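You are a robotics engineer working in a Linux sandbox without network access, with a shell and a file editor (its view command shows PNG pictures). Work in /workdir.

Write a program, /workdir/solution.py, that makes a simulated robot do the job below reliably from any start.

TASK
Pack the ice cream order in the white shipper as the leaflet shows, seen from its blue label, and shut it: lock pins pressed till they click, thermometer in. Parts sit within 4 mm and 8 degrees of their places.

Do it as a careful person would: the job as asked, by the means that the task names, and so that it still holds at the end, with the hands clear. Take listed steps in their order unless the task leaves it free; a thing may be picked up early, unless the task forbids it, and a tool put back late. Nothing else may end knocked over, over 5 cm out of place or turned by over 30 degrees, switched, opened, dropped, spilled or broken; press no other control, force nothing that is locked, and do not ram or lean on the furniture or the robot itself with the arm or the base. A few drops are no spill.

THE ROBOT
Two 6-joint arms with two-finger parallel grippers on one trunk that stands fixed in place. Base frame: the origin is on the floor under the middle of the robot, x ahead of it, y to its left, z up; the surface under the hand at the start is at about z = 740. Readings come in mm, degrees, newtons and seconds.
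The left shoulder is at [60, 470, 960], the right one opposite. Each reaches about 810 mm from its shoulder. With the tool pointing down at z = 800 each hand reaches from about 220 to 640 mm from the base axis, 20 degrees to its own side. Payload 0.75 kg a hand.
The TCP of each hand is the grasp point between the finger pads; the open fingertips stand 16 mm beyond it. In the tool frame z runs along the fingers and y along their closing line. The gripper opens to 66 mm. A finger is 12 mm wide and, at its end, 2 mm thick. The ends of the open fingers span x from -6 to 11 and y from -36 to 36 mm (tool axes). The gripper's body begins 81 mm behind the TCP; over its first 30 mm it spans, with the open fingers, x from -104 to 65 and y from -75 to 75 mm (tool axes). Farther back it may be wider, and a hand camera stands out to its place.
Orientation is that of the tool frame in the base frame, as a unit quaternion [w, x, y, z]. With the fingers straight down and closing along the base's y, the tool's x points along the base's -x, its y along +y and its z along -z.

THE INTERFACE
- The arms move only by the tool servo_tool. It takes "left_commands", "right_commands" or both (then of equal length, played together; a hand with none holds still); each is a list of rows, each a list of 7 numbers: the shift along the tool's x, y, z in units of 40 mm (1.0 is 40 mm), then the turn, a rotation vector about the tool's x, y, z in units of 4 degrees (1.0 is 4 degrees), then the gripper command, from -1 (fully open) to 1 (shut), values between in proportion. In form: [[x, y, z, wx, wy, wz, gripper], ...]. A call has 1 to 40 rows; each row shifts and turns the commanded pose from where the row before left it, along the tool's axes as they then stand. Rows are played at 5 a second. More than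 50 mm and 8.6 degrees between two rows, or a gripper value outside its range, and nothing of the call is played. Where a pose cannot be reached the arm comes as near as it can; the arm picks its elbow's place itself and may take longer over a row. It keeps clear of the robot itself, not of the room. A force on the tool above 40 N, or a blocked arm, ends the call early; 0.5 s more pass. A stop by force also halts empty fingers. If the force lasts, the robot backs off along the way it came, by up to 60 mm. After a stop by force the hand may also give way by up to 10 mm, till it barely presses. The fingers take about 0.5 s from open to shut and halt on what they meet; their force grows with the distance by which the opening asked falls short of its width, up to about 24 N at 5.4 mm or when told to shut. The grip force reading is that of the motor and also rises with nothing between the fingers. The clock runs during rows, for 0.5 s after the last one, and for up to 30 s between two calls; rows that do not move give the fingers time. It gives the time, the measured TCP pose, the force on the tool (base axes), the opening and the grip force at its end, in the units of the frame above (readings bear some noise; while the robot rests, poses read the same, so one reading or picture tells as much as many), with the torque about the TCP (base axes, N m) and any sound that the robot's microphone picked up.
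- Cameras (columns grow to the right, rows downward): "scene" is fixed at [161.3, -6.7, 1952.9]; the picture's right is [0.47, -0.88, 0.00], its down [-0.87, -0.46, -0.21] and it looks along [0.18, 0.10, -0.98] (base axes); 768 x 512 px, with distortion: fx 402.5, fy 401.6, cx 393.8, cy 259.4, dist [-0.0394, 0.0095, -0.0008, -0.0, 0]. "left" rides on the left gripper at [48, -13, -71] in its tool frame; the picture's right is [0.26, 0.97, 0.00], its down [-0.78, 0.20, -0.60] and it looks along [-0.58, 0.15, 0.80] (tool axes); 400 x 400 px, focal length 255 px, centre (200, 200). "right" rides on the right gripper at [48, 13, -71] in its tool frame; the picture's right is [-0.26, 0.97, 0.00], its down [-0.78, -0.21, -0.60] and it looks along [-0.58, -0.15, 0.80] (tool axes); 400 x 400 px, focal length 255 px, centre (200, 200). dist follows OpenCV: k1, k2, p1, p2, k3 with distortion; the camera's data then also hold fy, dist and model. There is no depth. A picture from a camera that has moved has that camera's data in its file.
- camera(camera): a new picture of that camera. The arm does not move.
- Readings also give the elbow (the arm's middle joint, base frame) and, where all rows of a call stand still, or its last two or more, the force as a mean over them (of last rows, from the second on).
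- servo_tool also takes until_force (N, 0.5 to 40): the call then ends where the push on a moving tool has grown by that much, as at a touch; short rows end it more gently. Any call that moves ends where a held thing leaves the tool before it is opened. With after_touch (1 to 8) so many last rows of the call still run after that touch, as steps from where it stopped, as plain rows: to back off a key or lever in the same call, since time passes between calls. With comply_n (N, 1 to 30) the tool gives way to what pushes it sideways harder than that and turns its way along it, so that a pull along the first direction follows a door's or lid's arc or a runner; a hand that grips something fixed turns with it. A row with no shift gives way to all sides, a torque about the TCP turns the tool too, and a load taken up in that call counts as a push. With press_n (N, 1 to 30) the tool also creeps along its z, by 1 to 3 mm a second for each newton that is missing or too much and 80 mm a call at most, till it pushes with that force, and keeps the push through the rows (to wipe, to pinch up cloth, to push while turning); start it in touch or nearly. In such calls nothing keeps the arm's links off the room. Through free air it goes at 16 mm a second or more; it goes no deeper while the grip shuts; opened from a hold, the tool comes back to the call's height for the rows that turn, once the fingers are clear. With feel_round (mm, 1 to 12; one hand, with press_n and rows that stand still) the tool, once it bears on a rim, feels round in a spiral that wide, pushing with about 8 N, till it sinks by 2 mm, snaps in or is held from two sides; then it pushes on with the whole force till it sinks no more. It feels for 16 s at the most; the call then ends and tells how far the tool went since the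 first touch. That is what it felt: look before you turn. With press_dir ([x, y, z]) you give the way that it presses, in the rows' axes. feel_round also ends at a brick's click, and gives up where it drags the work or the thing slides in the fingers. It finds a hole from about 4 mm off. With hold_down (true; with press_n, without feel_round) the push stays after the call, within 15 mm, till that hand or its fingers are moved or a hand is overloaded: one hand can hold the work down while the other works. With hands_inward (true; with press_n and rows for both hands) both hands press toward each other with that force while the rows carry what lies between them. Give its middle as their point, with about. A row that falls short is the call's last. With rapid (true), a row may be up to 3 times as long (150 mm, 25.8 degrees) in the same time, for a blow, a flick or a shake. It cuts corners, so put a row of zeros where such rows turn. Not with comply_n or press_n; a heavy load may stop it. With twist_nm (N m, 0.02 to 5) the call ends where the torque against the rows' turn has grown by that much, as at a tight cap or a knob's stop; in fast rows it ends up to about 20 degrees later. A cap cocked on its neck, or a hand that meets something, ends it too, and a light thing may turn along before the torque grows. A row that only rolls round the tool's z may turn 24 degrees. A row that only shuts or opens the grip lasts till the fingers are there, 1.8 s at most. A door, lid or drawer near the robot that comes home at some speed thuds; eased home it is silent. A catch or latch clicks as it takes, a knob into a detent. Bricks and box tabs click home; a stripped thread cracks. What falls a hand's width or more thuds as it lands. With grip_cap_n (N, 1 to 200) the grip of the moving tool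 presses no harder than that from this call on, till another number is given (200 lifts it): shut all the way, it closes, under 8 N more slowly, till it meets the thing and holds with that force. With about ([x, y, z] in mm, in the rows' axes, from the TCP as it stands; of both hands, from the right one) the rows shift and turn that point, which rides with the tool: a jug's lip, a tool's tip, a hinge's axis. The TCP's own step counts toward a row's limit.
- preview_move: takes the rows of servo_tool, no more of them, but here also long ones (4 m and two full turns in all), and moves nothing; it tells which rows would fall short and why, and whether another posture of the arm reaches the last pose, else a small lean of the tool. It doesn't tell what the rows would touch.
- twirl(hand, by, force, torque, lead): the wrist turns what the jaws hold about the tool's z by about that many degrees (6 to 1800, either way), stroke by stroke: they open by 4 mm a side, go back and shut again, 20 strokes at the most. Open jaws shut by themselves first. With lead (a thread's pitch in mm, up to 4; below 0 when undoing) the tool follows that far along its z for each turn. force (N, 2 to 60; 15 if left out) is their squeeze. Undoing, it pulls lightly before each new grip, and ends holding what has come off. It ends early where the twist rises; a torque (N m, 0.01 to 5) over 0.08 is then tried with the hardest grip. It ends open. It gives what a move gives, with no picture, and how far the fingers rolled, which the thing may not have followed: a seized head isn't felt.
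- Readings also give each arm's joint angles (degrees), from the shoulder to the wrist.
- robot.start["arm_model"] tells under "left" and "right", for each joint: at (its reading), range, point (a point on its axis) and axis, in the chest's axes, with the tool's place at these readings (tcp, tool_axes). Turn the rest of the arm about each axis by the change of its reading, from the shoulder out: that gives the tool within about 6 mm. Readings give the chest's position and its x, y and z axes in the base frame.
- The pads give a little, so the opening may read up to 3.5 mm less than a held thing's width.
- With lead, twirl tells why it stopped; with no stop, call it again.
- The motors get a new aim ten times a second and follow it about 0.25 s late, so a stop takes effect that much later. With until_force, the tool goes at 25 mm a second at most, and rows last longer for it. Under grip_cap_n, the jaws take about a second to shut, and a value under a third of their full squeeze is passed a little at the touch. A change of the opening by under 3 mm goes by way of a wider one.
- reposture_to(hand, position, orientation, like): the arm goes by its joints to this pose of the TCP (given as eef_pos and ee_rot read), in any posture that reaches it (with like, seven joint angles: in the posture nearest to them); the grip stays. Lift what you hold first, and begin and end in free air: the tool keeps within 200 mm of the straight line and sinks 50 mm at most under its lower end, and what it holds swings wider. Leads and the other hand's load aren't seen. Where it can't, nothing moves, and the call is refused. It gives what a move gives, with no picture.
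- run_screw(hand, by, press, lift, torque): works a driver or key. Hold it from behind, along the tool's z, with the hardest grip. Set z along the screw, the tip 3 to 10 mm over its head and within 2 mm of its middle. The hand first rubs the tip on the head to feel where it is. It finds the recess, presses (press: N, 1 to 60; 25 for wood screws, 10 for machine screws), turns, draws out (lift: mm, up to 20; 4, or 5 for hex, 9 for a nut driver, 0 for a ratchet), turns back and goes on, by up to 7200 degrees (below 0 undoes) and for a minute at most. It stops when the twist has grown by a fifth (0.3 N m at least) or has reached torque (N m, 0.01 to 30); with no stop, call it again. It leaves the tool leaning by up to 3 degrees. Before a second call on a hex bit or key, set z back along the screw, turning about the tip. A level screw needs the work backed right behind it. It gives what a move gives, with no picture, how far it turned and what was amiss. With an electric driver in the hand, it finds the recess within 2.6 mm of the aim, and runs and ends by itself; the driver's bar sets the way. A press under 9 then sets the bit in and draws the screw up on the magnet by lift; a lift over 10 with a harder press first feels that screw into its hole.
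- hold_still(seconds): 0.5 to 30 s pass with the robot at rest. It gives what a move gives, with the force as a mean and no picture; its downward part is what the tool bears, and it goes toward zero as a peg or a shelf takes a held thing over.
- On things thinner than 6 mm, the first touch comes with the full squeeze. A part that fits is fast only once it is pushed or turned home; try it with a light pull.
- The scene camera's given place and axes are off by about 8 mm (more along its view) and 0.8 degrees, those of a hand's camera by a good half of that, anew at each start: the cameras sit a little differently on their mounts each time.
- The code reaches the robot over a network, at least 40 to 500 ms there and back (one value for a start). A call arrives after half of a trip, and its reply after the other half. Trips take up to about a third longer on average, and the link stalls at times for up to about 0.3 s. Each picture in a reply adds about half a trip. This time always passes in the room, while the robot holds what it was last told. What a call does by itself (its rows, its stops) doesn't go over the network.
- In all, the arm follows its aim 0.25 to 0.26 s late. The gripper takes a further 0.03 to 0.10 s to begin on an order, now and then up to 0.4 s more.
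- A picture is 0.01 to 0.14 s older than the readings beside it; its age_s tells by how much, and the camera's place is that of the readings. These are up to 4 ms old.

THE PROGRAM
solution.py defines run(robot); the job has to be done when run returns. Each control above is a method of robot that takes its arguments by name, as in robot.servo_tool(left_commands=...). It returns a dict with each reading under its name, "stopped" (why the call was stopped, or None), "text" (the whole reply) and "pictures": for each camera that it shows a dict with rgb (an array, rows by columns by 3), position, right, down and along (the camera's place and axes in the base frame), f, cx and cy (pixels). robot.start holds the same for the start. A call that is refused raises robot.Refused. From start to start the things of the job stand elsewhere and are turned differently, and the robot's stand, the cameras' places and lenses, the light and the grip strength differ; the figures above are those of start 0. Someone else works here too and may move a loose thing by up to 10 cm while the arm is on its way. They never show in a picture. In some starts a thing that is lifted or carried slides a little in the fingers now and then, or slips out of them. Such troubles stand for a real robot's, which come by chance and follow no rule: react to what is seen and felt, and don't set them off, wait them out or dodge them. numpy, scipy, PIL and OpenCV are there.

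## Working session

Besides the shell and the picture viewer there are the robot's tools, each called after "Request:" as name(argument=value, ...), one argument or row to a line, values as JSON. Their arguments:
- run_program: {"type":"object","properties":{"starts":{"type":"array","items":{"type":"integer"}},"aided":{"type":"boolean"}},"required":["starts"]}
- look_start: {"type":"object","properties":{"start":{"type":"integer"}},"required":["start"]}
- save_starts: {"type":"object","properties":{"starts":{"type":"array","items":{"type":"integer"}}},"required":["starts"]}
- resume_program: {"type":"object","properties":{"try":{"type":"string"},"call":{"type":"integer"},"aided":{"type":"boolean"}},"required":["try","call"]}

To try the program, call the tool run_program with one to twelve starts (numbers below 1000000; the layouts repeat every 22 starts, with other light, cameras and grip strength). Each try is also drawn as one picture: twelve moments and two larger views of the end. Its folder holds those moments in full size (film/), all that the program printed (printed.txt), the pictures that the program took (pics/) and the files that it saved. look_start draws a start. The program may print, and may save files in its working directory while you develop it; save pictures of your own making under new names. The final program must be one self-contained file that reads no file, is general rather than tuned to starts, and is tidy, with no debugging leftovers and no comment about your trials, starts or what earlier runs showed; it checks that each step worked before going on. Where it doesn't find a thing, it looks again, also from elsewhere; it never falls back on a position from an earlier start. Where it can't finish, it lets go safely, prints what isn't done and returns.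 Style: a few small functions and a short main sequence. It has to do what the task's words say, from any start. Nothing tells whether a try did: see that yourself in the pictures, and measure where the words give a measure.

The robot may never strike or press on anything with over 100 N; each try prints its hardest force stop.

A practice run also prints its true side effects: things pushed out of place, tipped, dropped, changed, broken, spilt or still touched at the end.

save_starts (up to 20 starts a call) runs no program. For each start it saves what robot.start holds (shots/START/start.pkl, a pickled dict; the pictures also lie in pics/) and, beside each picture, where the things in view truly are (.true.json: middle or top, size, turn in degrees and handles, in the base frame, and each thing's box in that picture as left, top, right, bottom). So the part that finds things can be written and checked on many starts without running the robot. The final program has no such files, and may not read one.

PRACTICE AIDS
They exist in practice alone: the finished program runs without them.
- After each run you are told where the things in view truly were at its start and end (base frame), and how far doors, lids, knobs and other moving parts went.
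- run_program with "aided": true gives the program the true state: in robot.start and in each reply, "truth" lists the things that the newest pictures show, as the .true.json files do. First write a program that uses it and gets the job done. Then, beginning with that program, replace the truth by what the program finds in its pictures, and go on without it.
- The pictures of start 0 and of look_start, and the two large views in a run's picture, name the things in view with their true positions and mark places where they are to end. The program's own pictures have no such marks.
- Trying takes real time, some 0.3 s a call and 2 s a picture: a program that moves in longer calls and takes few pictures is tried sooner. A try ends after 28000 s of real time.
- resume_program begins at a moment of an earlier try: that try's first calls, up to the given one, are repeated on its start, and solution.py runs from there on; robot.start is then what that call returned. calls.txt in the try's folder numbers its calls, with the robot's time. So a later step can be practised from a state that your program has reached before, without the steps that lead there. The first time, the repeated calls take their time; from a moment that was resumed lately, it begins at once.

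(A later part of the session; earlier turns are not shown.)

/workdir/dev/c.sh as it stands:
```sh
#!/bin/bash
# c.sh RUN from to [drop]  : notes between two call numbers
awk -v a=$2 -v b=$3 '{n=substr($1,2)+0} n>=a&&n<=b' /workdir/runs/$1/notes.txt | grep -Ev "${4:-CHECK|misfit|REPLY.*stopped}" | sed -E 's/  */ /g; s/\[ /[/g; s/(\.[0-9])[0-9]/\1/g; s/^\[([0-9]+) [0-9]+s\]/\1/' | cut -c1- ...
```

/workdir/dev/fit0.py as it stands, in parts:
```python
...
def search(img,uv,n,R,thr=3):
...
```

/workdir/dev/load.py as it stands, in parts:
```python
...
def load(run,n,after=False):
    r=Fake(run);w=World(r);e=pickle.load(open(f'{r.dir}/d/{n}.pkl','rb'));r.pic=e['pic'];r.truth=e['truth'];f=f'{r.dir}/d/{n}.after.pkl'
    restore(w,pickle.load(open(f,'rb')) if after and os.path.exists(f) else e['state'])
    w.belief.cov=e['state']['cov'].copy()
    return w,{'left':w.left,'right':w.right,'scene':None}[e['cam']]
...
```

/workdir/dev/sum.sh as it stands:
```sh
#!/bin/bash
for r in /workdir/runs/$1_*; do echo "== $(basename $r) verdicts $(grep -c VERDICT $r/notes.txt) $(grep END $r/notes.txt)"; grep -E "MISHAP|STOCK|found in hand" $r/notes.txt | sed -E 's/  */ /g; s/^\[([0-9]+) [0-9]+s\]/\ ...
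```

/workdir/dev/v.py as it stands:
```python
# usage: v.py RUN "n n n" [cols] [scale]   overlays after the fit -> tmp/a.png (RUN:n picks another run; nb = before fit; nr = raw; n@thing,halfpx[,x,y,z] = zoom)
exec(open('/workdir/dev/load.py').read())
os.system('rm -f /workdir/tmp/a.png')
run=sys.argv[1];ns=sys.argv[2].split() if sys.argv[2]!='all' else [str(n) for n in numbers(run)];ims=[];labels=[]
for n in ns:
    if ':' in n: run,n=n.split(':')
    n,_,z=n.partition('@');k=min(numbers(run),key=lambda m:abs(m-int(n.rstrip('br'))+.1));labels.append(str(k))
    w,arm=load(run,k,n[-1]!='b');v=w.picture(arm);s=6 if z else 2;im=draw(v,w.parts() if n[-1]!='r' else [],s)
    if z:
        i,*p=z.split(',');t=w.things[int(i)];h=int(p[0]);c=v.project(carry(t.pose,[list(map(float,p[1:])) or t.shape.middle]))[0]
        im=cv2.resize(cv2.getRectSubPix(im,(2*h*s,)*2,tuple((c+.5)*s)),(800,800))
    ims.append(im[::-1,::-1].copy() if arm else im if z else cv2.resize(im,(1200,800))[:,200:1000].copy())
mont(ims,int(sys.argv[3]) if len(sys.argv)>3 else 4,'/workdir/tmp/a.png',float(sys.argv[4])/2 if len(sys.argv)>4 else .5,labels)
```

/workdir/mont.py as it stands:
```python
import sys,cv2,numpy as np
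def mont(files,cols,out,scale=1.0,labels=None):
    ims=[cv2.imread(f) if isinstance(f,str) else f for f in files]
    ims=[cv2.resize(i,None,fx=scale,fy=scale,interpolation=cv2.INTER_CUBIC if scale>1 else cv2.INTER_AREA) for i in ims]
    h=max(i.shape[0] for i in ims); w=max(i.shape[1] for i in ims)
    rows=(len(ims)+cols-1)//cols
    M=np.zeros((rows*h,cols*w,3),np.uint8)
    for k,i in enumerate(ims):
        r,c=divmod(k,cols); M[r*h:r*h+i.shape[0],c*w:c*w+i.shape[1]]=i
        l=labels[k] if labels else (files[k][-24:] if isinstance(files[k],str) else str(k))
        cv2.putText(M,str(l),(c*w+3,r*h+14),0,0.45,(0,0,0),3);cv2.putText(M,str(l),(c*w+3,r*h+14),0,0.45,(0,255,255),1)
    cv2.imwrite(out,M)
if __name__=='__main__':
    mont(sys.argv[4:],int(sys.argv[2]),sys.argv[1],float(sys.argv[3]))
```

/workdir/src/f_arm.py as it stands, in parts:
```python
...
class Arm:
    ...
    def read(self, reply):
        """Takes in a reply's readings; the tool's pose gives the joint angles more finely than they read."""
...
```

Request:
run_program(
  starts=[123,124,125,126,127,128,129,130,131],
  aided=true,
)

```text
start 123: the program ran to its end; ended at 2126 s after 996 calls; force stops 0; side effects: none; picture: runs/036_start123/film.png
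truly, at the start (base frame, mm): insulated shipper middle [535.0, 262.0, 788.0], turned -93.0 degrees; shipper lid middle [477.0, 649.0, 768.0], turned 7.0 degrees; slim ice brick middle [549.0, 10.0, 789.0], turned 0.0 degrees; slim ice brick middle [549.0, -40.0, 789.0], turned 0.0 degrees; slim ice brick middle [549.0, -90.0, 789.0], turned 0.0 degrees; slim ice brick middle [549.0, -140.0, 789.0], turned 0.0 degrees; strawberry ice cream cup middle [277.0, -203.0, 766.0], turned 94.0 degrees; strawberry ice cream cup middle [596.0, -259.0, 766.0], turned 38.0 degrees; chocolate ice cream cup middle [455.0, -214.0, 766.0], turned 16.0 degrees; chocolate ice cream cup middle [419.0, 10.0, 774.0], turned -90.0 degrees; pistachio ice cream cup middle [341.0, 10.0, 774.0], turned -40.0 degrees; pistachio ice cream cup middle [424.0, -103.0, 774.0], turned -62.0 degrees; long card divider middle [356.0, 290.0, 768.0], turned -90.0 degrees; short card divider middle [314.0, 368.0, 768.0], turned -90.0 degrees; short card divider middle [314.0, 212.0, 768.0], turned -90.0 degrees; dial thermometer middle [359.0, 422.0, 778.0], turned -90.0 degrees
truly, at the end (base frame, mm): insulated shipper middle [519.0, 325.0, 788.0], turned -84.0 degrees; shipper lid middle [519.0, 326.0, 853.0], turned -84.0 degrees; dial thermometer middle [519.0, 326.0, 865.0], turned -104.0 degrees; lock pin middle [537.0, 157.0, 834.0], turned 48.0 degrees; lock pin middle [501.0, 493.0, 833.0], turned -120.0 degrees; teal t-shirt middle [461.0, -469.0, 784.0], its own corners (two of the hem, then the upper outer ends) [[473.0, -538.0, 741.0], [469.0, -328.0, 749.0], [523.0, -415.0, 741.0], [512.0, -454.0, 741.0]], the middle of its top edge [534.0, -399.0, 741.0], 14% lying open; narrow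 tray middle [335.0, 270.0, 767.0], turned -90.0 degrees
Mishap: the chocolate cup has moved.
Mishap: the right arm did not get there (forced drop).
Mishap: the right arm did not get there (forced drop).
Mishap: the right arm did not get there (forced drop).
Mishap: the left arm did not get there (forced drop).
Mishap: the left arm did not get there (forced drop).
The order is packed and shut.

start 124: the program ran to its end; ended at 2395 s after 1072 calls; force stops 0; side effects: fo pink on the floor; picture: runs/036_start124/film.png
truly, at the start (base frame, mm): insulated shipper middle [610.0, 225.0, 788.0], turned -93.0 degrees; shipper lid middle [475.0, 631.0, 768.0], turned 89.0 degrees; slim ice brick middle [597.0, -31.0, 789.0], turned 1.0 degrees; slim ice brick middle [598.0, -81.0, 789.0], turned 1.0 degrees; slim ice brick middle [599.0, -131.0, 789.0], turned 1.0 degrees; slim ice brick middle [600.0, -181.0, 789.0], turned 1.0 degrees; strawberry ice cream cup middle [317.0, -155.0, 766.0], turned -18.0 degrees; strawberry ice cream cup middle [468.0, -338.0, 766.0], turned -130.0 degrees; chocolate ice cream cup middle [361.0, -301.0, 766.0], turned -90.0 degrees; chocolate ice cream cup middle [683.0, -318.0, 766.0], turned -157.0 degrees; pistachio ice cream cup middle [389.0, -36.0, 774.0], turned -39.0 degrees; pistachio ice cream cup middle [469.0, -109.0, 774.0], turned -64.0 degrees; long card divider middle [406.0, 240.0, 768.0], turned -90.0 degrees; short card divider middle [364.0, 318.0, 768.0], turned -90.0 degrees; short card divider middle [364.0, 162.0, 768.0], turned -90.0 degrees; dial thermometer middle [331.0, 343.0, 759.0], turned -98.0 degrees
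truly, at the end (base frame, mm): insulated shipper middle [568.0, 284.0, 788.0], turned -84.0 degrees; shipper lid middle [569.0, 283.0, 853.0], turned -84.0 degrees; slim ice brick middle [398.0, 261.0, 767.0], turned 96.0 degrees; strawberry ice cream cup middle [306.0, -231.0, 26.0], turned -168.0 degrees; dial thermometer middle [569.0, 282.0, 865.0], turned -18.0 degrees; lock pin middle [397.0, 164.0, 758.0], turned -72.0 degrees; lock pin middle [550.0, 452.0, 834.0], turned 75.0 degrees; teal t-shirt middle [511.0, -519.0, 784.0], its own corners (two of the hem, then the upper outer ends) [[523.0, -588.0, 741.0], [519.0, -378.0, 749.0], [572.0, -465.0, 741.0], [562.0, -504.0, 741.0]], the middle of its top edge [584.0, -449.0, 741.0], 14% lying open; narrow tray middle [381.0, 219.0, 767.0], turned -90.0 degrees
Mishap: the left arm did not get there (forced drop).
Mishap: the left arm did not get there (forced drop).
Mishap: the right arm did not get there (forced drop).
Mishap: the left arm did not get there (forced drop).
Mishap: the strawberry cup is not to be found.
Mishap: the pistachio cup cannot be grasped as it lies.
Mishap: the left arm did not get there (forced drop).
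Mishap: the ice brick cannot be grasped as it lies.
Mishap: the left arm did not get there (forced drop).
Mishap: the lock pin cannot be grasped as it lies.
Mishap: the left arm did not get there (forced drop).
The order is packed and shut.

start 125: the program ran to its end; ended at 2724 s after 1263 calls; force stops 0; side effects: none; picture: runs/036_start125/film.png
truly, at the start (base frame, mm): insulated shipper middle [697.0, 211.0, 788.0], turned 2.0 degrees; shipper lid middle [529.0, 620.0, 768.0], turned -3.0 degrees; slim ice brick middle [599.0, -40.0, 789.0], turned 0.0 degrees; slim ice brick middle [599.0, -90.0, 789.0], turned 0.0 degrees; slim ice brick middle [599.0, -140.0, 789.0], turned 0.0 degrees; slim ice brick middle [599.0, -190.0, 789.0], turned 0.0 degrees; strawberry ice cream cup middle [391.0, -115.0, 774.0], turned -90.0 degrees; strawberry ice cream cup middle [424.0, -307.0, 766.0], turned 120.0 degrees; chocolate ice cream cup middle [588.0, -269.0, 766.0], turned 139.0 degrees; chocolate ice cream cup middle [469.0, -40.0, 774.0], turned -90.0 degrees; pistachio ice cream cup middle [391.0, -40.0, 774.0], turned -40.0 degrees; pistachio ice cream cup middle [469.0, -115.0, 774.0], turned -65.0 degrees; long card divider middle [406.0, 240.0, 768.0], turned -90.0 degrees; short card divider middle [364.0, 318.0, 768.0], turned -90.0 degrees; short card divider middle [364.0, 162.0, 768.0], turned -90.0 degrees; dial thermometer middle [409.0, 413.0, 759.0], turned -168.0 degrees
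truly, at the end (base frame, mm): insulated shipper middle [570.0, 304.0, 788.0], turned -81.0 degrees; shipper lid middle [570.0, 304.0, 853.0], turned 99.0 degrees; slim ice brick middle [733.0, 306.0, 749.0], turned 100.0 degrees; dial thermometer middle [570.0, 303.0, 865.0], turned 5.0 degrees; lock pin middle [543.0, 471.0, 834.0], turned 95.0 degrees; lock pin middle [597.0, 138.0, 834.0], turned -133.0 degrees; teal t-shirt middle [511.0, -519.0, 784.0], its own corners (two of the hem, then the upper outer ends) [[523.0, -588.0, 741.0], [519.0, -378.0, 749.0], [573.0, -465.0, 741.0], [562.0, -504.0, 741.0]], the middle of its top edge [584.0, -449.0, 741.0], 14% lying open; narrow tray middle [386.0, 218.0, 767.0], turned -90.0 degrees; frozen goods tray middle [516.0, -116.0, 751.0], turned -90.0 degrees
Mishap: the left arm did not get there (forced drop).
Mishap: the left arm did not get there (forced drop).
Mishap: the left arm did not get there (forced drop).
Mishap: the right arm did not get there (forced drop).
Mishap: the left arm did not get there (forced drop).
Mishap: the ice brick cannot be grasped as it lies.
Mishap: the left arm did not get there (forced drop).
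Mishap: the left arm did not get there (forced drop).
Mishap: the left arm did not get there (forced drop).
Mishap: the left arm did not get there (forced drop).
The order is packed and shut.

start 126: the program crashed; ended at 3340 s after 1367 calls; force stops 0; side effects: fo pin is still touched; fo brown was dropped, not set down; fo brown was dropped, not set down; fo pink was dropped, not set down; picture: runs/036_start126/film.png
truly, at the start (base frame, mm): insulated shipper middle [531.0, 62.0, 788.0], turned -94.0 degrees; shipper lid middle [498.0, 476.0, 768.0], turned -83.0 degrees; slim ice brick middle [549.0, -190.0, 789.0], turned 0.0 degrees; slim ice brick middle [549.0, -240.0, 789.0], turned 0.0 degrees; slim ice brick middle [549.0, -290.0, 789.0], turned 0.0 degrees; slim ice brick middle [549.0, -340.0, 789.0], turned 0.0 degrees; strawberry ice cream cup middle [341.0, -265.0, 774.0], turned -90.0 degrees; strawberry ice cream cup middle [428.0, -452.0, 766.0], turned 123.0 degrees; chocolate ice cream cup middle [520.0, -427.0, 766.0], turned -70.0 degrees; chocolate ice cream cup middle [419.0, -190.0, 774.0], turned -90.0 degrees; pistachio ice cream cup middle [341.0, -190.0, 774.0], turned -40.0 degrees; pistachio ice cream cup middle [322.0, -463.0, 766.0], turned -97.0 degrees; long card divider middle [356.0, 90.0, 768.0], turned -90.0 degrees; short card divider middle [314.0, 168.0, 768.0], turned -90.0 degrees; short card divider middle [314.0, 12.0, 768.0], turned -90.0 degrees; dial thermometer middle [259.0, 119.0, 769.0], turned -170.0 degrees
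truly, at the end (base frame, mm): insulated shipper middle [525.0, 90.0, 788.0], turned -82.0 degrees; shipper lid middle [526.0, 91.0, 853.0], turned -82.0 degrees; dial thermometer middle [525.0, 90.0, 865.0], turned 87.0 degrees; lock pin middle [501.0, 257.0, 834.0], turned 144.0 degrees; narrow tray middle [334.0, 70.0, 767.0], turned -90.0 degrees; frozen goods tray middle [466.0, -265.0, 751.0], turned -90.0 degrees
Mishap: the left arm did not get there (forced drop).
Mishap: the lock pin is not to be found.
Mishap: the right arm did not get there (forced drop).
Mishap: the left arm did not get there (forced drop).
Mishap: the left arm did not get there (forced drop).
Mishap: the right arm did not get there (forced drop).
Mishap: the left arm did not get there (forced drop).
Mishap: the left arm did not get there (forced drop).
Mishap: the right arm did not get there (forced drop).
Mishap: the pistachio cup cannot be grasped as it lies.
Mishap: the right arm did not get there (forced drop).
Mishap: the left arm did not get there (forced drop).
Mishap: the left arm did not get there (forced drop).
Traceback (most recent call last):
  File "solution.py", line 2188, in run
    done = advance(world)
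  File "solution.py", line 2359, in advance
    if _LOG["t"] > 3300: finish(world); raise RuntimeError("dev stop")
                                        ^^^^^^^^^^^^^^^^^^^^^^^^^^^^^^
RuntimeError: dev stop

start 127: the program ran to its end; ended at 2431 s after 1027 calls; force stops 0; side effects: none; picture: runs/036_start127/film.png
truly, at the start (base frame, mm): insulated shipper middle [531.0, 265.0, 788.0], turned -87.0 degrees; shipper lid middle [474.0, 662.0, 768.0], turned -90.0 degrees; slim ice brick middle [549.0, 10.0, 789.0], turned 0.0 degrees; slim ice brick middle [549.0, -40.0, 789.0], turned 0.0 degrees; slim ice brick middle [549.0, -90.0, 789.0], turned 0.0 degrees; slim ice brick middle [549.0, -140.0, 789.0], turned 0.0 degrees; strawberry ice cream cup middle [341.0, -65.0, 774.0], turned -90.0 degrees; strawberry ice cream cup middle [419.0, -140.0, 774.0], turned -115.0 degrees; chocolate ice cream cup middle [320.0, -263.0, 766.0], turned -136.0 degrees; chocolate ice cream cup middle [419.0, 10.0, 774.0], turned -90.0 degrees; pistachio ice cream cup middle [341.0, 10.0, 774.0], turned -40.0 degrees; pistachio ice cream cup middle [548.0, -277.0, 766.0], turned 72.0 degrees; long card divider middle [356.0, 290.0, 768.0], turned -90.0 degrees; short card divider middle [314.0, 368.0, 768.0], turned -90.0 degrees; short card divider middle [314.0, 212.0, 768.0], turned -90.0 degrees; dial thermometer middle [299.0, 509.0, 769.0], turned -172.0 degrees
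truly, at the end (base frame, mm): insulated shipper middle [569.0, -16.0, 788.0], turned -88.0 degrees; shipper lid middle [595.0, 519.0, 768.0], turned -89.0 degrees; slim ice brick middle [573.0, -138.0, 799.0], turned 2.0 degrees; slim ice brick middle [598.0, 106.0, 833.0], turned -9.0 degrees; slim ice brick middle [479.0, -16.0, 799.0], turned 92.0 degrees; slim ice brick middle [656.0, -11.0, 799.0], turned 92.0 degrees; strawberry ice cream cup middle [530.0, 58.0, 784.0], turned -73.0 degrees; strawberry ice cream cup middle [599.0, 60.0, 784.0], turned -43.0 degrees; chocolate ice cream cup middle [603.0, -7.0, 784.0], turned -23.0 degrees; chocolate ice cream cup middle [534.0, -10.0, 784.0], turned 129.0 degrees; pistachio ice cream cup middle [537.0, -84.0, 784.0], turned 29.0 degrees; pistachio ice cream cup middle [606.0, -82.0, 784.0], turned 119.0 degrees; long card divider middle [568.0, -15.0, 778.0], turned -88.0 degrees; short card divider middle [570.0, -48.0, 778.0], turned 2.0 degrees; short card divider middle [567.0, 18.0, 778.0], turned 2.0 degrees; dial thermometer middle [299.0, 509.0, 769.0], turned -172.0 degrees
Mishap: the left arm did not get there (forced drop).
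Mishap: the right arm did not get there (forced drop).
Mishap: the left arm did not get there (forced drop).
Mishap: the left arm did not get there (forced drop).
Mishap: the left arm did not get there (forced drop).
Mishap: the left arm did not get there (forced drop).
Mishap: the left arm did not get there (forced drop).
Mishap: the lid has swung in the fingers.
Mishap: the lid has swung in the fingers.
Mishap: the brick tray is not to be found.
Mishap: the left arm did not get there (forced drop).
Mishap: the shipper is out of reach.
Mishap: the chocolate cup cannot be grasped as it lies.
Mishap: the chocolate cup cannot be grasped as it lies.
Mishap: the strawberry cup cannot be grasped as it lies.
Not done: lid, lock pin, lock pin, thermometer.

start 128: the program ran to its end; ended at 1954 s after 921 calls; force stops 0; side effects: none; picture: runs/036_start128/film.png
truly, at the start (base frame, mm): insulated shipper middle [607.0, 238.0, 788.0], turned -95.0 degrees; shipper lid middle [540.0, 587.0, 768.0], turned 179.0 degrees; slim ice brick middle [599.0, -40.0, 789.0], turned 0.0 degrees; slim ice brick middle [599.0, -90.0, 789.0], turned 0.0 degrees; slim ice brick middle [599.0, -140.0, 789.0], turned 0.0 degrees; slim ice brick middle [599.0, -190.0, 789.0], turned 0.0 degrees; strawberry ice cream cup middle [391.0, -115.0, 774.0], turned -90.0 degrees; strawberry ice cream cup middle [413.0, -202.0, 774.0], turned -82.0 degrees; chocolate ice cream cup middle [613.0, -303.0, 766.0], turned 161.0 degrees; chocolate ice cream cup middle [469.0, -40.0, 774.0], turned -90.0 degrees; pistachio ice cream cup middle [391.0, -40.0, 774.0], turned -40.0 degrees; pistachio ice cream cup middle [320.0, -240.0, 766.0], turned 13.0 degrees; long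 card divider middle [406.0, 240.0, 768.0], turned -90.0 degrees; short card divider middle [364.0, 318.0, 768.0], turned -90.0 degrees; short card divider middle [364.0, 162.0, 768.0], turned -90.0 degrees; dial thermometer middle [409.0, 372.0, 778.0], turned -90.0 degrees
truly, at the end (base frame, mm): insulated shipper middle [569.0, 274.0, 788.0], turned -84.0 degrees; shipper lid middle [569.0, 274.0, 853.0], turned -84.0 degrees; dial thermometer middle [570.0, 273.0, 865.0], turned -168.0 degrees; lock pin middle [586.0, 106.0, 834.0], turned 55.0 degrees; lock pin middle [552.0, 442.0, 834.0], turned -75.0 degrees; teal t-shirt middle [511.0, -519.0, 784.0], its own corners (two of the hem, then the upper outer ends) [[523.0, -588.0, 741.0], [519.0, -378.0, 749.0], [572.0, -465.0, 741.0], [562.0, -504.0, 741.0]], the middle of its top edge [584.0, -449.0, 741.0], 14% lying open; narrow tray middle [382.0, 221.0, 767.0], turned -89.0 degrees
Mishap: the left arm did not get there (forced drop).
Mishap: the ice brick cannot be grasped as it lies.
Mishap: the left arm did not get there (forced drop).
The order is packed and shut.

start 129: the program ran to its end; ended at 2149 s after 910 calls; force stops 0; side effects: none; picture: runs/036_start129/film.png
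truly, at the start (base frame, mm): insulated shipper middle [585.0, 208.0, 788.0], turned -92.0 degrees; shipper lid middle [512.0, 571.0, 768.0], turned -179.0 degrees; slim ice brick middle [599.0, -40.0, 789.0], turned 0.0 degrees; slim ice brick middle [599.0, -90.0, 789.0], turned 0.0 degrees; slim ice brick middle [599.0, -140.0, 789.0], turned 0.0 degrees; slim ice brick middle [599.0, -190.0, 789.0], turned 0.0 degrees; strawberry ice cream cup middle [381.0, -133.0, 774.0], turned 42.0 degrees; strawberry ice cream cup middle [469.0, -190.0, 774.0], turned -115.0 degrees; chocolate ice cream cup middle [346.0, -276.0, 766.0], turned 120.0 degrees; chocolate ice cream cup middle [469.0, -40.0, 774.0], turned -90.0 degrees; pistachio ice cream cup middle [391.0, -40.0, 774.0], turned -40.0 degrees; pistachio ice cream cup middle [465.0, -331.0, 766.0], turned 140.0 degrees; long card divider middle [406.0, 240.0, 768.0], turned -90.0 degrees; short card divider middle [364.0, 318.0, 768.0], turned -90.0 degrees; short card divider middle [364.0, 162.0, 768.0], turned -90.0 degrees; dial thermometer middle [327.0, 361.0, 768.0], turned 93.0 degrees
truly, at the end (base frame, mm): insulated shipper middle [571.0, 213.0, 788.0], turned -85.0 degrees; shipper lid middle [571.0, 213.0, 853.0], turned 95.0 degrees; chocolate ice cream cup middle [346.0, -276.0, 766.0], turned 120.0 degrees; dial thermometer middle [571.0, 213.0, 865.0], turned -38.0 degrees; lock pin middle [585.0, 45.0, 833.0], turned 33.0 degrees; lock pin middle [556.0, 381.0, 834.0], turned 19.0 degrees; teal t-shirt middle [511.0, -519.0, 784.0], its own corners (two of the hem, then the upper outer ends) [[523.0, -588.0, 741.0], [519.0, -378.0, 749.0], [573.0, -465.0, 741.0], [562.0, -504.0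, 741.0]], the middle of its top edge [584.0, -449.0, 741.0], 14% lying open; narrow tray middle [383.0, 220.0, 767.0], turned -90.0 degrees
Mishap: the left arm did not get there (forced drop).
Mishap: the left arm did not get there (forced drop).
Mishap: the strawberry cup cannot be grasped as it lies.
Mishap: the chocolate cup cannot be grasped as it lies.
Mishap: the left arm did not get there (forced drop).
Mishap: the left arm did not get there (forced drop).
Mishap: the left arm did not get there (forced drop).
Mishap: the left arm did not get there (forced drop).
The order is packed and shut.

start 130: the program ran to its end; ended at 2354 s after 1164 calls; force stops 0; side effects: none; picture: runs/036_start130/film.png
truly, at the start (base frame, mm): insulated shipper middle [679.0, 175.0, 788.0], turned -8.0 degrees; shipper lid middle [527.0, 635.0, 768.0], turned 161.0 degrees; slim ice brick middle [599.0, -40.0, 789.0], turned 0.0 degrees; slim ice brick middle [599.0, -90.0, 789.0], turned 0.0 degrees; slim ice brick middle [599.0, -140.0, 789.0], turned 0.0 degrees; slim ice brick middle [599.0, -190.0, 789.0], turned 0.0 degrees; strawberry ice cream cup middle [515.0, -302.0, 766.0], turned 171.0 degrees; strawberry ice cream cup middle [396.0, -336.0, 766.0], turned -97.0 degrees; chocolate ice cream cup middle [317.0, -225.0, 766.0], turned -48.0 degrees; chocolate ice cream cup middle [469.0, -40.0, 774.0], turned -90.0 degrees; pistachio ice cream cup middle [601.0, -317.0, 766.0], turned -111.0 degrees; pistachio ice cream cup middle [389.0, -94.0, 774.0], turned -48.0 degrees; long card divider middle [406.0, 240.0, 768.0], turned -90.0 degrees; short card divider middle [364.0, 318.0, 768.0], turned -90.0 degrees; short card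 divider middle [364.0, 162.0, 768.0], turned -90.0 degrees; dial thermometer middle [313.0, 299.0, 759.0], turned -170.0 degrees
truly, at the end (base frame, mm): insulated shipper middle [573.0, 308.0, 788.0], turned -81.0 degrees; shipper lid middle [573.0, 309.0, 853.0], turned 99.0 degrees; dial thermometer middle [574.0, 309.0, 865.0], turned -29.0 degrees; lock pin middle [546.0, 475.0, 834.0], turned -143.0 degrees; lock pin middle [600.0, 141.0, 833.0], turned -94.0 degrees; teal t-shirt middle [511.0, -519.0, 784.0], its own corners (two of the hem, then the upper outer ends) [[523.0, -588.0, 741.0], [519.0, -378.0, 749.0], [573.0, -465.0, 741.0], [562.0, -504.0, 741.0]], the middle of its top edge [584.0, -449.0, 741.0], 14% lying open; narrow tray middle [383.0, 220.0, 767.0], turned -90.0 degrees
Mishap: the chocolate cup has moved.
Mishap: the right arm did not get there (forced drop).
Mishap: the right arm did not get there (stopped in row 11 (right hand): the held thing left the tool; the commanded pose is now the measured one).
Mishap: the left arm did not get there (stopped in row 10 (left hand): the held thing left the tool; the commanded pose is now the measured one).
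Mishap: the left arm did not get there (forced drop).
Mishap: the right arm did not get there (forced drop).
Mishap: the left arm did not get there (forced drop).
Mishap: the left arm did not get there (forced drop).
Mishap: the left arm did not get there (forced drop).
The order is packed and shut.

start 131: the program ran to its end; ended at 2651 s after 1225 calls; force stops 0; side effects: none; picture: runs/036_start131/film.png
truly, at the start (base frame, mm): insulated shipper middle [531.0, 170.0, 788.0], turned -90.0 degrees; shipper lid middle [477.0, 580.0, 768.0], turned -144.0 degrees; slim ice brick middle [557.0, -85.0, 789.0], turned -1.0 degrees; slim ice brick middle [556.0, -135.0, 789.0], turned -1.0 degrees; slim ice brick middle [556.0, -185.0, 789.0], turned -1.0 degrees; slim ice brick middle [555.0, -235.0, 789.0], turned -1.0 degrees; strawberry ice cream cup middle [586.0, -332.0, 766.0], turned -8.0 degrees; strawberry ice cream cup middle [326.0, -344.0, 766.0], turned 19.0 degrees; chocolate ice cream cup middle [347.0, -232.0, 774.0], turned -66.0 degrees; chocolate ice cream cup middle [492.0, -368.0, 766.0], turned 7.0 degrees; pistachio ice cream cup middle [349.0, -82.0, 774.0], turned -41.0 degrees; pistachio ice cream cup middle [426.0, -158.0, 774.0], turned -66.0 degrees; long card divider middle [356.0, 190.0, 768.0], turned -90.0 degrees; short card divider middle [314.0, 268.0, 768.0], turned -90.0 degrees; short card divider middle [314.0, 112.0, 768.0], turned -90.0 degrees; dial thermometer middle [359.0, 322.0, 778.0], turned -90.0 degrees
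truly, at the end (base frame, mm): insulated shipper middle [516.0, 245.0, 788.0], turned -87.0 degrees; shipper lid middle [516.0, 246.0, 853.0], turned -87.0 degrees; slim ice brick middle [461.0, -168.0, 765.0], turned -14.0 degrees; slim ice brick middle [358.0, -152.0, 767.0], turned -100.0 degrees; dial thermometer middle [516.0, 246.0, 865.0], turned -170.0 degrees; lock pin middle [526.0, 76.0, 834.0], turned -176.0 degrees; lock pin middle [506.0, 413.0, 833.0], turned 30.0 degrees; teal t-shirt middle [461.0, -569.0, 784.0], its own corners (two of the hem, then the upper outer ends) [[473.0, -638.0, 741.0], [469.0, -428.0, 749.0], [522.0, -515.0, 741.0], [512.0, -554.0, 741.0]], the middle of its top edge [534.0, -499.0, 741.0], 14% lying open; narrow tray middle [333.0, 170.0, 767.0], turned -90.0 degrees; frozen goods tray middle [473.0, -159.0, 751.0], turned -91.0 degrees
Mishap: the right arm did not get there (forced drop).
Mishap: the left arm did not get there (forced drop).
Mishap: the right arm did not get there (forced drop).
Mishap: the right arm did not get there (forced drop).
Mishap: the right arm did not get there (forced drop).
Mishap: the left arm did not get there (forced drop).
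Mishap: the right arm did not get there (forced drop).
Mishap: the left arm did not get there (forced drop).
Mishap: the right arm did not get there (stopped in row 7 (right hand): the held thing left the tool; the commanded pose is now the measured one).
Mishap: the right arm did not get there (forced drop).
Mishap: the left arm did not get there (forced drop).
Mishap: the ice brick cannot be grasped as it lies.
Mishap: the ice brick cannot be grasped as it lies.
Mishap: the left arm did not get there (forced drop).
Mishap: the left arm did not get there (forced drop).
Mishap: the left arm did not get there (forced drop).
The order is packed and shut.
```

```bash
cd /workdir; for r in runs/036_*; do echo "== $(basename $r)"; grep -E "FORCED|left the tool; the|REFOUND|NOTFOUND|GIVEUP|MISHAP" $r/notes.txt | grep -v "forced drop\|REPLY" | sed -E 's/  */ /g; s/^\[([0-9]+) [0-9]+s\]/\1/; s/; the commanded.*//; s/did not get there \(stopped in row//; s/([0-9])\.[0-9]*/\1/g; s/REFOUND/RF/; s/FORCED/F/; s/,//g' | cut -c1-90 | head -34; done
```

```text
== 036_start123
251 MISHAP the chocolate cup has moved
263 RF chcu14 [345 -20 774] 0 true ([351 -18 774] 0 -89)
343 F stcu12 row 13 tcp [345 -18 835]
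353 RF stcu12 [342 -40 774] 0 true ([348 -38 774] 0 106)
401 F chcu13 row 24 tcp [343 11 822]
411 RF chcu13 [342 -3 774] 0 true ([347 -1 774] 0 46)
460 F stcu11 row 9 tcp [569 -195 909]
480 RF stcu11 [ 593 -252 765] 1 true ([602 -247 766] 0 43)
508 F stcu11 row 12 tcp [477 34 910]
524 RF stcu11 [417 -36 776] 1 true ([422 -34 774] 0 22)
533 F stcu11 row 12 tcp [516 99 925]
549 RF stcu11 [442 103 767] 180 true ([445 105 766] 180 43)
== 036_start124
69 F lopi18 row 17 tcp [361 64 844]
86 RF lopi18 [363 66 772] 2 true None
150 RF lopi17 [316 108 763] 1 true ([315 109 763] 0 -23)
243 F picu16 row 19 tcp [602 199 903]
259 RF picu16 [545 218 784] 175 true ([545 219 784] 180 48)
270 F picu15 row 15 tcp [391 -38 825]
280 RF picu15 [392 -46 773] 0 true ([391 -45 774] 0 -42)
335 F stcu12 row 9 tcp [365 -126 923]
415 NOTFOUND stcu12 [ 369 -126 782] 1 true ([306 -231 26] 180 -168)
415 GIVEUP stcu12
415 MISHAP the strawberry cup is not to be found
599 GIVEUP picu16
599 MISHAP the pistachio cup cannot be grasped as it lies
757 F icbr9 row 26 tcp [483 269 970]
773 RF icbr9 [399 260 767] 89 true ([398 262 767] 90 96)
836 GIVEUP icbr9
836 MISHAP the ice brick cannot be grasped as it lies
926 F lopi17 row 12 tcp [419 183 939]
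942 RF lopi17 [400 163 758] 91 true ([397 165 758] 91 -72)
991 GIVEUP lopi17
991 MISHAP the lock pin cannot be grasped as it lies
1003 F th19 row 6 tcp [312 342 897]
1013 RF th19 [349 339 759] 92 true ([348 341 761] 95 -85)
== 036_start125
325 F stcu12 row 12 tcp [526 45 915]
341 RF stcu12 [475 -30 774] 0 true ([476 -31 774] 0 -86)
407 F picu15 row 13 tcp [502 47 913]
423 RF picu15 [469 53 765] 83 true ([470 52 765] 83 -5)
508 F chcu13 row 19 tcp [606 273 913]
524 RF chcu13 [590 204 825] 61 true ([589 204 825] 61 -175)
687 F icbr8 row 16 tcp [422 -75 890]
705 RF icbr8 [456 -78 789] 0 true ([458 -78 789] 0 62)
859 F icbr10 row 26 tcp [660 312 975]
875 RF icbr10 [734 305 751] 90 true ([733 306 749] 90 100)
875 GIVEUP icbr10
875 MISHAP the ice brick cannot be grasped as it lies
923 F lopi18 row 13 tcp [447 123 958]
939 RF lopi18 [381 30 757] 111 true ([383 29 757] 111 -154)
1041 F lopi17 row 6 tcp [312 -21 924]
1051 RF lopi17 [309 -29 763] 1 true ([311 -31 763] 0 79)
1061 F lopi17 row 12 tcp [437 6 956]
1078 RF lopi17 [471 26 749] 90 true ([472 25 750] 91 157)
1208 F th19 row 19 tcp [523 547 945]
1224 RF th19 [446 562 758] 91 true ([444 558 760] 93 -167)
== 036_start126
73 F lopi18 row 8 tcp [296 -77 862]
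158 NOTFOUND lopi18 [293 -74 773] 3 true None
158 GIVEUP lopi18
158 MISHAP the lock pin is not to be found
163 RF lodi4 [350 87 769] 0 true ([356 90 768] 0 -90)
313 F picu15 row 16 tcp [484 12 926]
330 RF picu15 [495 22 783] 83 true ([502 27 783] 83 100)
365 F chcu14 row 16 tcp [472 -88 928]
382 RF chcu14 [ 448 -102 766] 1 true ([456 -99 766] 0 -71)
473 RF stcu11 [ 414 -311 773] 1 true ([424 -308 774] 0 -95)
507 F stcu11 row 12 tcp [405 -148 959]
523 RF stcu11 [ 398 -221 773] 84 true ([407 -218 773] 83 -141)
617 F chcu13 row 12 tcp [427 -252 913]
633 RF chcu13 [ 411 -345 773] 83 true ([421 -342 773] 83 -126)
668 F chcu13 row 9 tcp [354 -154 923]
685 RF chcu13 [ 350 -202 773] 82 true ([357 -199 773] 83 -158)
702 F chcu13 row 26 tcp [342 282 936]
712 RF chcu13 [311 289 766] 0 true ([316 291 766] 0 100)
765 F stcu12 row 9 tcp [404 -280 847]
781 RF stcu12 [ 415 -316 773] 83 true ([425 -312 773] 83 171)
956 GIVEUP picu15
956 MISHAP the pistachio cup cannot be grasped as it lies
967 F icbr7 row 16 tcp [533 -15 942]
977 RF icbr7 [535 -36 800] 3 true ([541 -30 799] 0 8)
1019 RF lopi17 [338 230 771] 1 true None
1064 F icbr9 row 5 tcp [325 -214 967]
1074 RF icbr9 [ 322 -239 790] 1 true ([331 -236 789] 0 91)
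1281 F th19 row 8 tcp [271 116 938]
1291 RF th19 [258 131 770] 179 true ([265 133 769] 180 -177)
== 036_start127
138 RF shdi5 [316 366 768] 0 true ([314 368 768] 0 -90)
223 F chcu13 row 5 tcp [423 9 919]
233 RF chcu13 [420 7 773] 0 true ([421 10 774] 0 -90)
314 F stcu12 row 5 tcp [401 -74 846]
330 RF stcu12 [ 418 -135 774] 0 true ([420 -131 774] 0 -113)
418 F chcu14 row 9 tcp [390 23 924]
434 RF chcu14 [352 -0 773] 0 true ([352 2 774] 0 -106)
445 F chcu14 row 8 tcp [379 24 917]
462 RF chcu14 [352 -0 773] 0 true ([351 3 774] 0 -107)
622 F icbr8 row 8 tcp [357 -22 953]
632 RF icbr8 [330 -27 790] 4 true ([330 -41 789] 0 90)
722 F icbr9 row 22 tcp [443 259 942]
732 RF icbr9 [446 257 799] 5 true ([442 260 799] 0 93)
804 F li1 row 12 tcp [512 594 924]
820 RF li1 [499 627 769] 0 true ([496 630 768] 0 -109)
844 MISHAP the lid has swung in the fingers
849 MISHAP the lid has swung in the fingers
928 NOTFOUND brtr3 [466 -68 751] 0 true None
928 GIVEUP brtr3
928 MISHAP the brick tray is not to be found
964 RF sh0 [566 -20 789] 0 true ([569 -16 788] 0 -88)
986 F lopi17 row 12 tcp [311 117 845]
1004 RF lopi17 [313 115 771] 1 true None
1008 MISHAP the shipper is out of reach
1014 GIVEUP chcu13
1014 MISHAP the chocolate cup cannot be grasped as it lies
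1019 RF chcu14 [602 -12 784] 0 true ([603 -7 784] 0 -23)
1019 GIVEUP chcu14
1019 MISHAP the chocolate cup cannot be grasped as it lies
1025 GIVEUP stcu12
1025 MISHAP the strawberry cup cannot be grasped as it lies
== 036_start128
698 F icbr10 row 22 tcp [648 226 968]
714 RF icbr10 [580 263 820] 90 true ([587 260 819] 90 54)
714 GIVEUP icbr10
714 MISHAP the ice brick cannot be grasped as it lies
867 F th19 row 8 tcp [433 354 950]
883 RF th19 [401 375 777] 3 true ([406 373 778] 0 -90)
== 036_start129
283 F stcu12 row 6 tcp [385 -131 920]
293 RF stcu12 [ 390 -137 774] 1 true ([380 -135 774] 0 41)
368 F stcu11 row 19 tcp [533 276 916]
394 RF stcu11 [542 211 784] 83 true ([602 282 784] 0 79)
451 GIVEUP stcu11
451 MISHAP the strawberry cup cannot be grasped as it lies
452 GIVEUP chcu13
452 MISHAP the chocolate cup cannot be grasped as it lies
486 F icbr7 row 24 tcp [483 207 936]
504 RF icbr7 [493 205 800] 2 true ([482 206 799] 0 -85)
702 F li1 row 25 tcp [572 212 914]
712 RF li1 [580 213 853] 0 true ([570 213 853] 0 95)
726 F lopi18 row 9 tcp [351 286 946]
742 RF lopi18 [322 284 763] 2 true ([313 286 763] 0 115)
860 F th19 row 26 tcp [377 652 794]
870 RF th19 [396 642 760] 91 true ([389 642 759] 93 -147)
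== 036_start130
347 MISHAP the chocolate cup has moved
358 RF chcu13 [ 444 -138 773] 0 true ([440 -138 774] 0 -44)
474 F picu16 row 16 tcp [423 -67 905]
490 RF picu16 [ 475 -111 773] 0 true ([470 -112 774] 0 -86)
500 MISHAP the right arm  11 (right hand): the held thing left the tool
515 RF picu16 [464 -93 773] 0 true ([460 -94 774] 0 -83)
526 MISHAP the left arm  10 (left hand): the held thing left the tool
535 RF picu16 [471 -86 773] 1 true ([466 -88 774] 0 -79)
775 F icbr9 row 9 tcp [409 -71 953]
785 RF icbr9 [386 -74 793] 8 true ([377 -75 794] 4 92)
834 F icbr10 row 6 tcp [582 -183 890]
844 RF icbr10 [ 600 -189 789] 1 true ([596 -190 789] 0 0)
946 F lopi18 row 8 tcp [374 79 951]
956 RF lopi18 [366 69 771] 1 true ([362 67 772] 0 -77)
1063 F th19 row 8 tcp [345 353 880]
1081 RF th19 [318 305 759] 92 true ([314 304 760] 93 -169)
1090 F th19 row 22 tcp [409 687 910]
1106 RF th19 [377 802 768] 179 true ([374 802 769] 180 -81)
== 036_start131
70 F lopi18 row 6 tcp [314 42 866]
87 RF lopi18 [281 41 763] 1 true None
262 F picu16 row 13 tcp [511 90 908]
278 RF picu16 [491 36 766] 1 true ([487 31 766] 0 -26)
323 F picu15 row 8 tcp [437 -68 877]
339 RF picu15 [ 438 -123 773] 1 true ([432 -127 774] 0 -62)
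401 F chcu13 row 12 tcp [427 -10 844]
417 RF chcu13 [428 -57 779] 18 true ([423 -62 780] 18 -53)
480 F stcu11 row 16 tcp [451 -34 906]
496 RF stcu11 [ 502 -104 847] 49 true ([496 -109 847] 49 15)
527 F stcu11 row 22 tcp [548 319 884]
537 RF stcu11 [549 323 786] 9 true ([548 317 784] 0 164)
619 F stcu12 row 19 tcp [423 -9 861]
637 RF stcu12 [411 24 766] 0 true ([407 19 766] 0 -2)
737 F chcu14 row 12 tcp [484 148 927]
753 RF chcu14 [463 72 766] 1 true ([459 67 766] 0 67)
929 MISHAP the right arm  7 (right hand): the held thing left the tool
938 RF icbr9 [ 563 -180 789] 1 true ([556 -185 789] 0 -1)
948 F icbr9 row 9 tcp [454 -145 877]
964 RF icbr9 [ 465 -164 765] 88 true ([459 -168 765] 91 -14)
968 RF icbr10 [ 562 -234 789] 5 true ([555 -239 790] 7 -1)
999 F icbr10 row 9 tcp [381 -105 955]
1015 RF icbr10 [ 363 -149 769] 107 true ([358 -152 767] 73 -100)
1015 GIVEUP icbr9
1015 MISHAP the ice brick cannot be grasped as it lies
1016 GIVEUP icbr10
1016 MISHAP the ice brick cannot be grasped as it lies
1030 F li1 row 23 tcp [514 248 917]
1040 RF li1 [517 252 854] 0 true ([516 246 853] 0 -87)
1056 F lopi17 row 26 tcp [505 413 905]
1066 RF lopi17 [505 419 847] 2 true ([505 413 847] 2 31)
1170 F th19 row 8 tcp [381 307 946]
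1186 RF th19 [357 326 778] 4 true ([358 322 778] 0 -90)
```

```bash
cd /workdir; dev/c.sh 036_start127 820 868 "zzz" 45 | sed -E 's/(lodi4|shdi[56]|icbr[0-9]+|stcu1[12]|chcu1[34]|picu1[56]|lopi1[78]|th19):[0-9]+!? ?//g' | cut -c1-170
```

```text
820 look L li1:100 sh0:63 dira2:62
820 REFOUND li1 [499. 627. 769.] 0 true ([496.0, 630.0, 768.0], 0, -109.0)
822 look L sh0:93 brtr3:84 dira2:99 li1:100
824 look L brtr3:85 sh0:96 dira2:99 
824 review long divider 2.9 1.5 [0.6, 0.8]
824 misfit long divider 2.9 1.5
824 review short divider 0.9 0.1 [0.9, 0.9]
824 misfit short divider 0.9 0.1
824 review short divider 0.8 1.0 [0.9, None]
824 misfit short divider 0.8 1.0
824 review ice brick 1.2 2.0 [0.9, 0.9]
824 misfit ice brick 1.2 2.0
824 review ice brick 3.2 1.5 [0.5, None]
824 review ice brick 2.7 5.4 [0.9, 0.9]
824 misfit ice brick 2.7 5.4
824 review ice brick 2.1 1.3 [0.9, 0.9]
824 misfit ice brick 2.1 1.3
824 review strawberry cup 1.5 0.0 [0.9, None]
824 misfit strawberry cup 1.5 0.0
824 review strawberry cup 1.7 0.2 [0.8, None]
824 misfit strawberry cup 1.7 0.2
824 review chocolate cup 1.7 0.6 [1.0, 0.9]
824 misfit chocolate cup 1.7 0.6
824 review chocolate cup 2.2 0.1 [0.9, 0.9]
824 misfit chocolate cup 2.2 0.1
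824 review pistachio cup 1.2 0.2 [0.9, 0.9]
824 misfit pistachio cup 1.2 0.2
824 review pistachio cup 2.4 0.3 [0.9, 0.9]
824 misfit pistachio cup 2.4 0.3
824 CHECKPOINT lid
824 misfit lid 376.8 21.5
824 plan lid left 1.1 start 0.7 1
826 look L dira2:93 sh0:90 li1:99 
828 look L dira2:88 li1:97 sh0:89
834 at grasp [0.4 0.0 -0.2 0.0 -0.0 -0.0] [-19. 35. 91. -0. 54. -128.]
836 gripped 43.7
837 stop seat 0.3 0
839 look R sh0:42! brtr3:47! li1:40!
840 look L brtr3:31! li1:88
840 found in hand [-0.4 0.3 0.8 2.2 11.4 2.1]
841 look L brtr3:34! li1:96
843 look R sh0:72 brtr3:61 li1:83
844 look L brtr3:43! li1:91
844 MISHAP the lid has swung in the fingers
844 CHECKPOINT mishap
```

```bash
cd /workdir; python dev/v.py 036_start127 "828 839 840 843 844 845" 3 1.1; python - <<'E'
exec(open('dev/load.py').read())
for n in (803,809,828,839,840,843,845):
    try: w,_=load('036_start127',n)
    except Exception as e: continue
    print(n,[(q['name'][:12],q['centre'],q['yaw'],q['tilt']) for q in w.robot.truth if 'shipper' in q['name']])
E
sed -n 836,840p runs/036_start127/calls.txt
```

```text
828 [('insulated sh', [531.0, 265.0, 788.0], -87.0, 0), ('shipper lid', [496.0, 630.0, 768.0], -109.0, 0)]
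839 [('insulated sh', [567.0, -1.0, 788.0], -89.0, 0), ('shipper lid', [538.0, 300.0, 895.0], -89.0, 14)]
840 [('insulated sh', [567.0, -1.0, 788.0], -89.0, 0), ('shipper lid', [538.0, 300.0, 895.0], -89.0, 14)]
843 [('insulated sh', [569.0, -15.0, 788.0], -88.0, 0), ('shipper lid', [537.0, 289.0, 883.0], -88.0, 10)]
845 [('insulated sh', [569.0, -16.0, 788.0], -88.0, 0), ('shipper lid', [537.0, 289.0, 883.0], -88.0, 10)]
836 1803.2 s servo_tool
837 1805.4 s servo_tool
838 1811.5 s servo_tool
839 1811.7 s camera
840 1812.2 s camera
```

View /workdir/tmp/a.png

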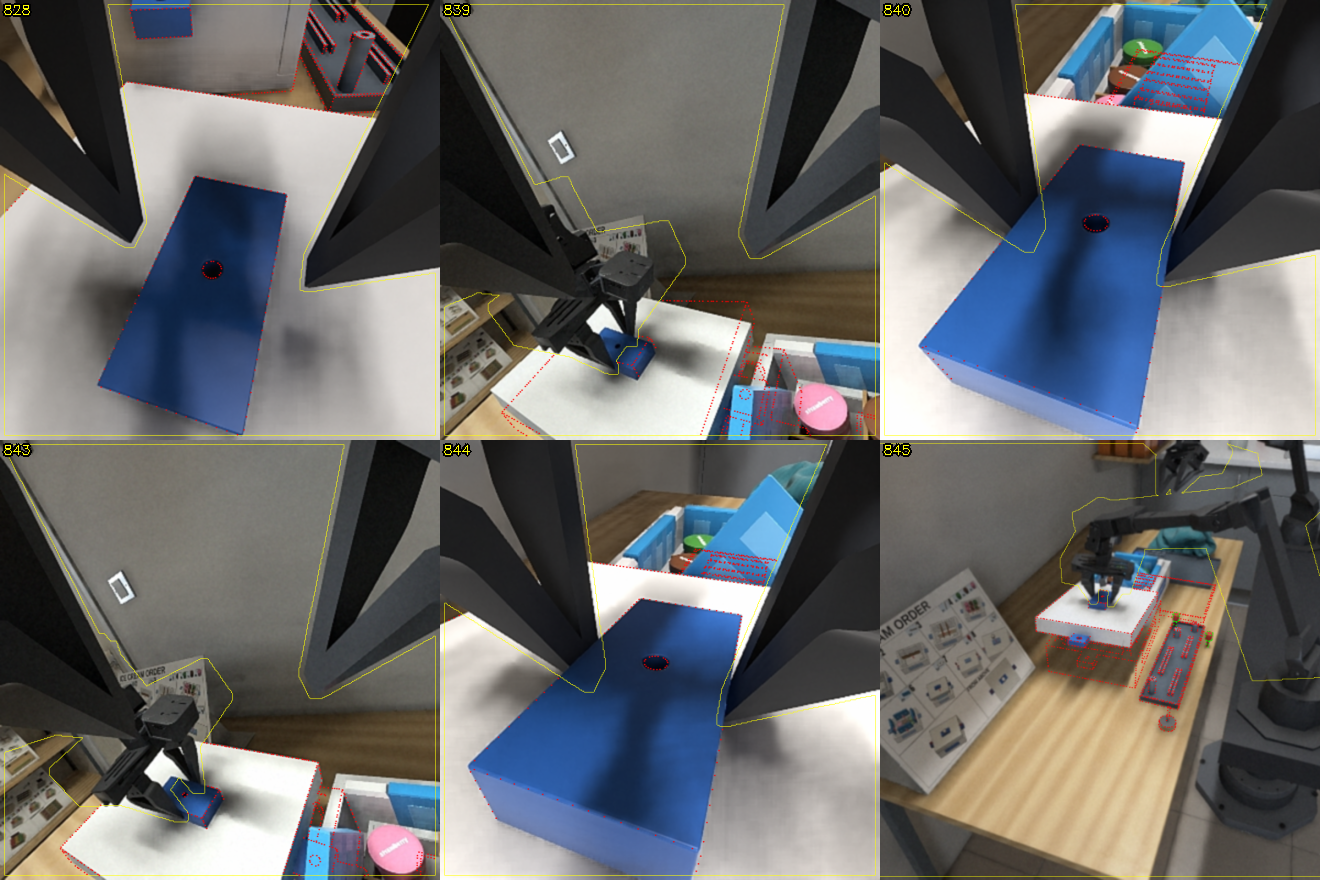

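```bash
cd /workdir; cat > tmp/t16.py <<'E'
import glob,re,os,numpy as np
for r in sorted(glob.glob('runs/02[4579]_*')+glob.glob('runs/03[03456]_*')):
    if not os.path.exists(r+'/notes.txt'): continue
    what=None;out=[];big=[];slips=0
    for l in open(r+'/notes.txt'):
        m=re.search(r'CHECKPOINT (.*)',l)
        if m and m[1]!='mishap': what=m[1]
        if 'MISHAP' in l and 'left the tool' in l: slips+=1
        if 'gripped' in l: first=True
        m=re.search(r'\] over .* in hand \[(.*?)\] \[(.*?)\]',l)
        if m and first:
            v=np.array(m[1].split(),float);first=False
            if what=='lid': out.append(v[[0,2,4]].round(1).tolist())
            elif abs(v[[0,2]]).max()>4.5 or abs(v[4])>5: big.append((what.split()[-1][:4],v[[0,2,4]].round().astype(int).tolist()))
    if slips or big or any(max(map(abs,o))>2.5 for o in out): print(os.path.basename(r),slips,out,big[:4])
E
python tmp/t16.py | cut -c1-200 | head -50
```

```text
024_start11 0 [[-1.1, 0.0, -0.3]] [('cup', [1, 6, 0]), ('ther', [8, 4, -2])]
024_start17 1 [[1.1, 0.0, -0.0]] []
024_start19 0 [[-0.5, -0.7, 0.1]] [('cup', [3, 5, 0])]
025_start0 1 [[-0.3, 11.6, -0.0], [-0.6, -0.5, 0.1], [-0.0, 0.3, 0.1], [-0.3, -0.7, -0.0]] []
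025_start18 0 [[0.4, 1.8, 0.0], [-0.4, -0.6, 0.2]] [('bric', [-6, -9, 3]), ('bric', [6, -3, -4])]
025_start34 0 [[0.5, 0.4, 0.3]] [('cup', [4, 6, -1])]
025_start37 2 [[0.4, 7.8, 0.6]] [('cup', [4, 5, -7]), ('bric', [-5, -6, -1]), ('bric', [-5, -3, 1])]
025_start38 0 [[1.0, 0.6, 0.2], [-0.7, 0.0, -0.0]] [('divi', [7, -1, -1])]
025_start42 0 [[-0.4, 0.6, -0.2]] [('bric', [-6, 1, 0]), ('bric', [-6, -2, 2])]
025_start6 0 [[-0.1, -0.2, -0.0]] [('cup', [4, -2, -7])]
027_start46 1 [[0.3, 0.7, 0.1]] [('divi', [0, 5, 0])]
027_start49 0 [[0.1, 0.2, 0.3]] [('bric', [-6, -3, 1]), ('pin', [2, -1, -10])]
027_start60 0 [[0.8, -0.6, 0.2]] [('cup', [5, 4, 0])]
029_start51 1 [[0.8, -0.2, 0.0]] []
029_start57 0 [[-0.1, 0.1, 0.0]] [('cup', [0, 4, 8]), ('cup', [-5, -2, 2])]
029_start58 0 [[-0.6, -0.5, 0.0]] [('cup', [-2, -1, 6])]
029_start65 2 [[-0.5, 0.4, 0.0]] [('bric', [-1, 5, -1])]
029_start67 1 [] [('cup', [-1, 5, -1])]
030_start79 0 [[-0.2, -0.4, -0.1]] [('cup', [-3, 11, 0])]
030_start82 2 [] [('cup', [2, 5, -3]), ('cup', [-5, 2, 1])]
030_start85 0 [[-0.1, 2.1, 0.1]] [('cup', [2, 5, -1])]
030_start99 0 [[-0.9, -0.4, -0.4]] [('cup', [1, 5, 0])]
033_start100 0 [[0.9, 5.9, 0.3]] [('bric', [-2, 9, 1])]
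033_start106 0 [[1.3, 0.8, 0.3]] [('bric', [6, -2, -3])]
033_start107 0 [[-2.6, -1.8, -0.3]] []
033_start108 0 [] [('pin', [-6, 0, 26]), ('divi', [2, 1, -6]), ('divi', [4, 4, 16]), ('divi', [-4, 4, 27])]
033_start113 0 [] [('divi', [-8, 3, 35]), ('divi', [-4, -2, 10])]
033_start114 0 [[-0.8, -1.2, -0.2]] [('cup', [2, -3, -6]), ('cup', [2, 2, -10])]
033_start121 0 [[0.4, -1.4, -0.2]] [('bric', [6, 0, -3])]
034_start102 0 [[-0.5, -1.1, -0.0]] [('cup', [1, 1, -6])]
034_start104 2 [[-0.4, 0.9, 0.0]] []
034_start108 0 [[1.5, -0.9, -0.1]] [('cup', [1, -1, -6]), ('cup', [4, -2, -5])]
034_start111 3 [[-0.7, 0.3, -0.3]] []
035_start115 0 [[-1.6, -0.5, -0.0]] [('bric', [5, 5, 1])]
035_start117 0 [[0.9, 2.2, 0.1]] [('cup', [4, -3, -7]), ('cup', [-6, -2, 8])]
035_start118 0 [[-0.6, -0.6, -0.3]] [('bric', [5, 6, 1]), ('bric', [3, 6, -1])]
035_start120 1 [[0.0, -0.2, 0.1]] [('bric', [-2, -5, -2])]
035_start122 0 [[-0.2, 0.3, 0.1]] [('cup', [-6, -5, 0])]
036_start123 0 [[0.4, 1.2, 0.1]] [('bric', [2, 5, 0])]
036_start124 0 [[-0.3, -1.2, -0.1]] [('cup', [-6, 3, 10])]
036_start125 0 [[0.6, 1.6, 0.1]] [('cup', [-4, 1, 5])]
036_start126 0 [[-0.8, 0.3, 0.2]] [('cup', [2, 1, -7])]
036_start127 0 [[-4.3, 4.3, 39.3]] []
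036_start130 2 [[0.5, -0.1, -0.1]] [('cup', [1, 1, -5])]
036_start131 1 [] [('cup', [2, 1, -8])]
```

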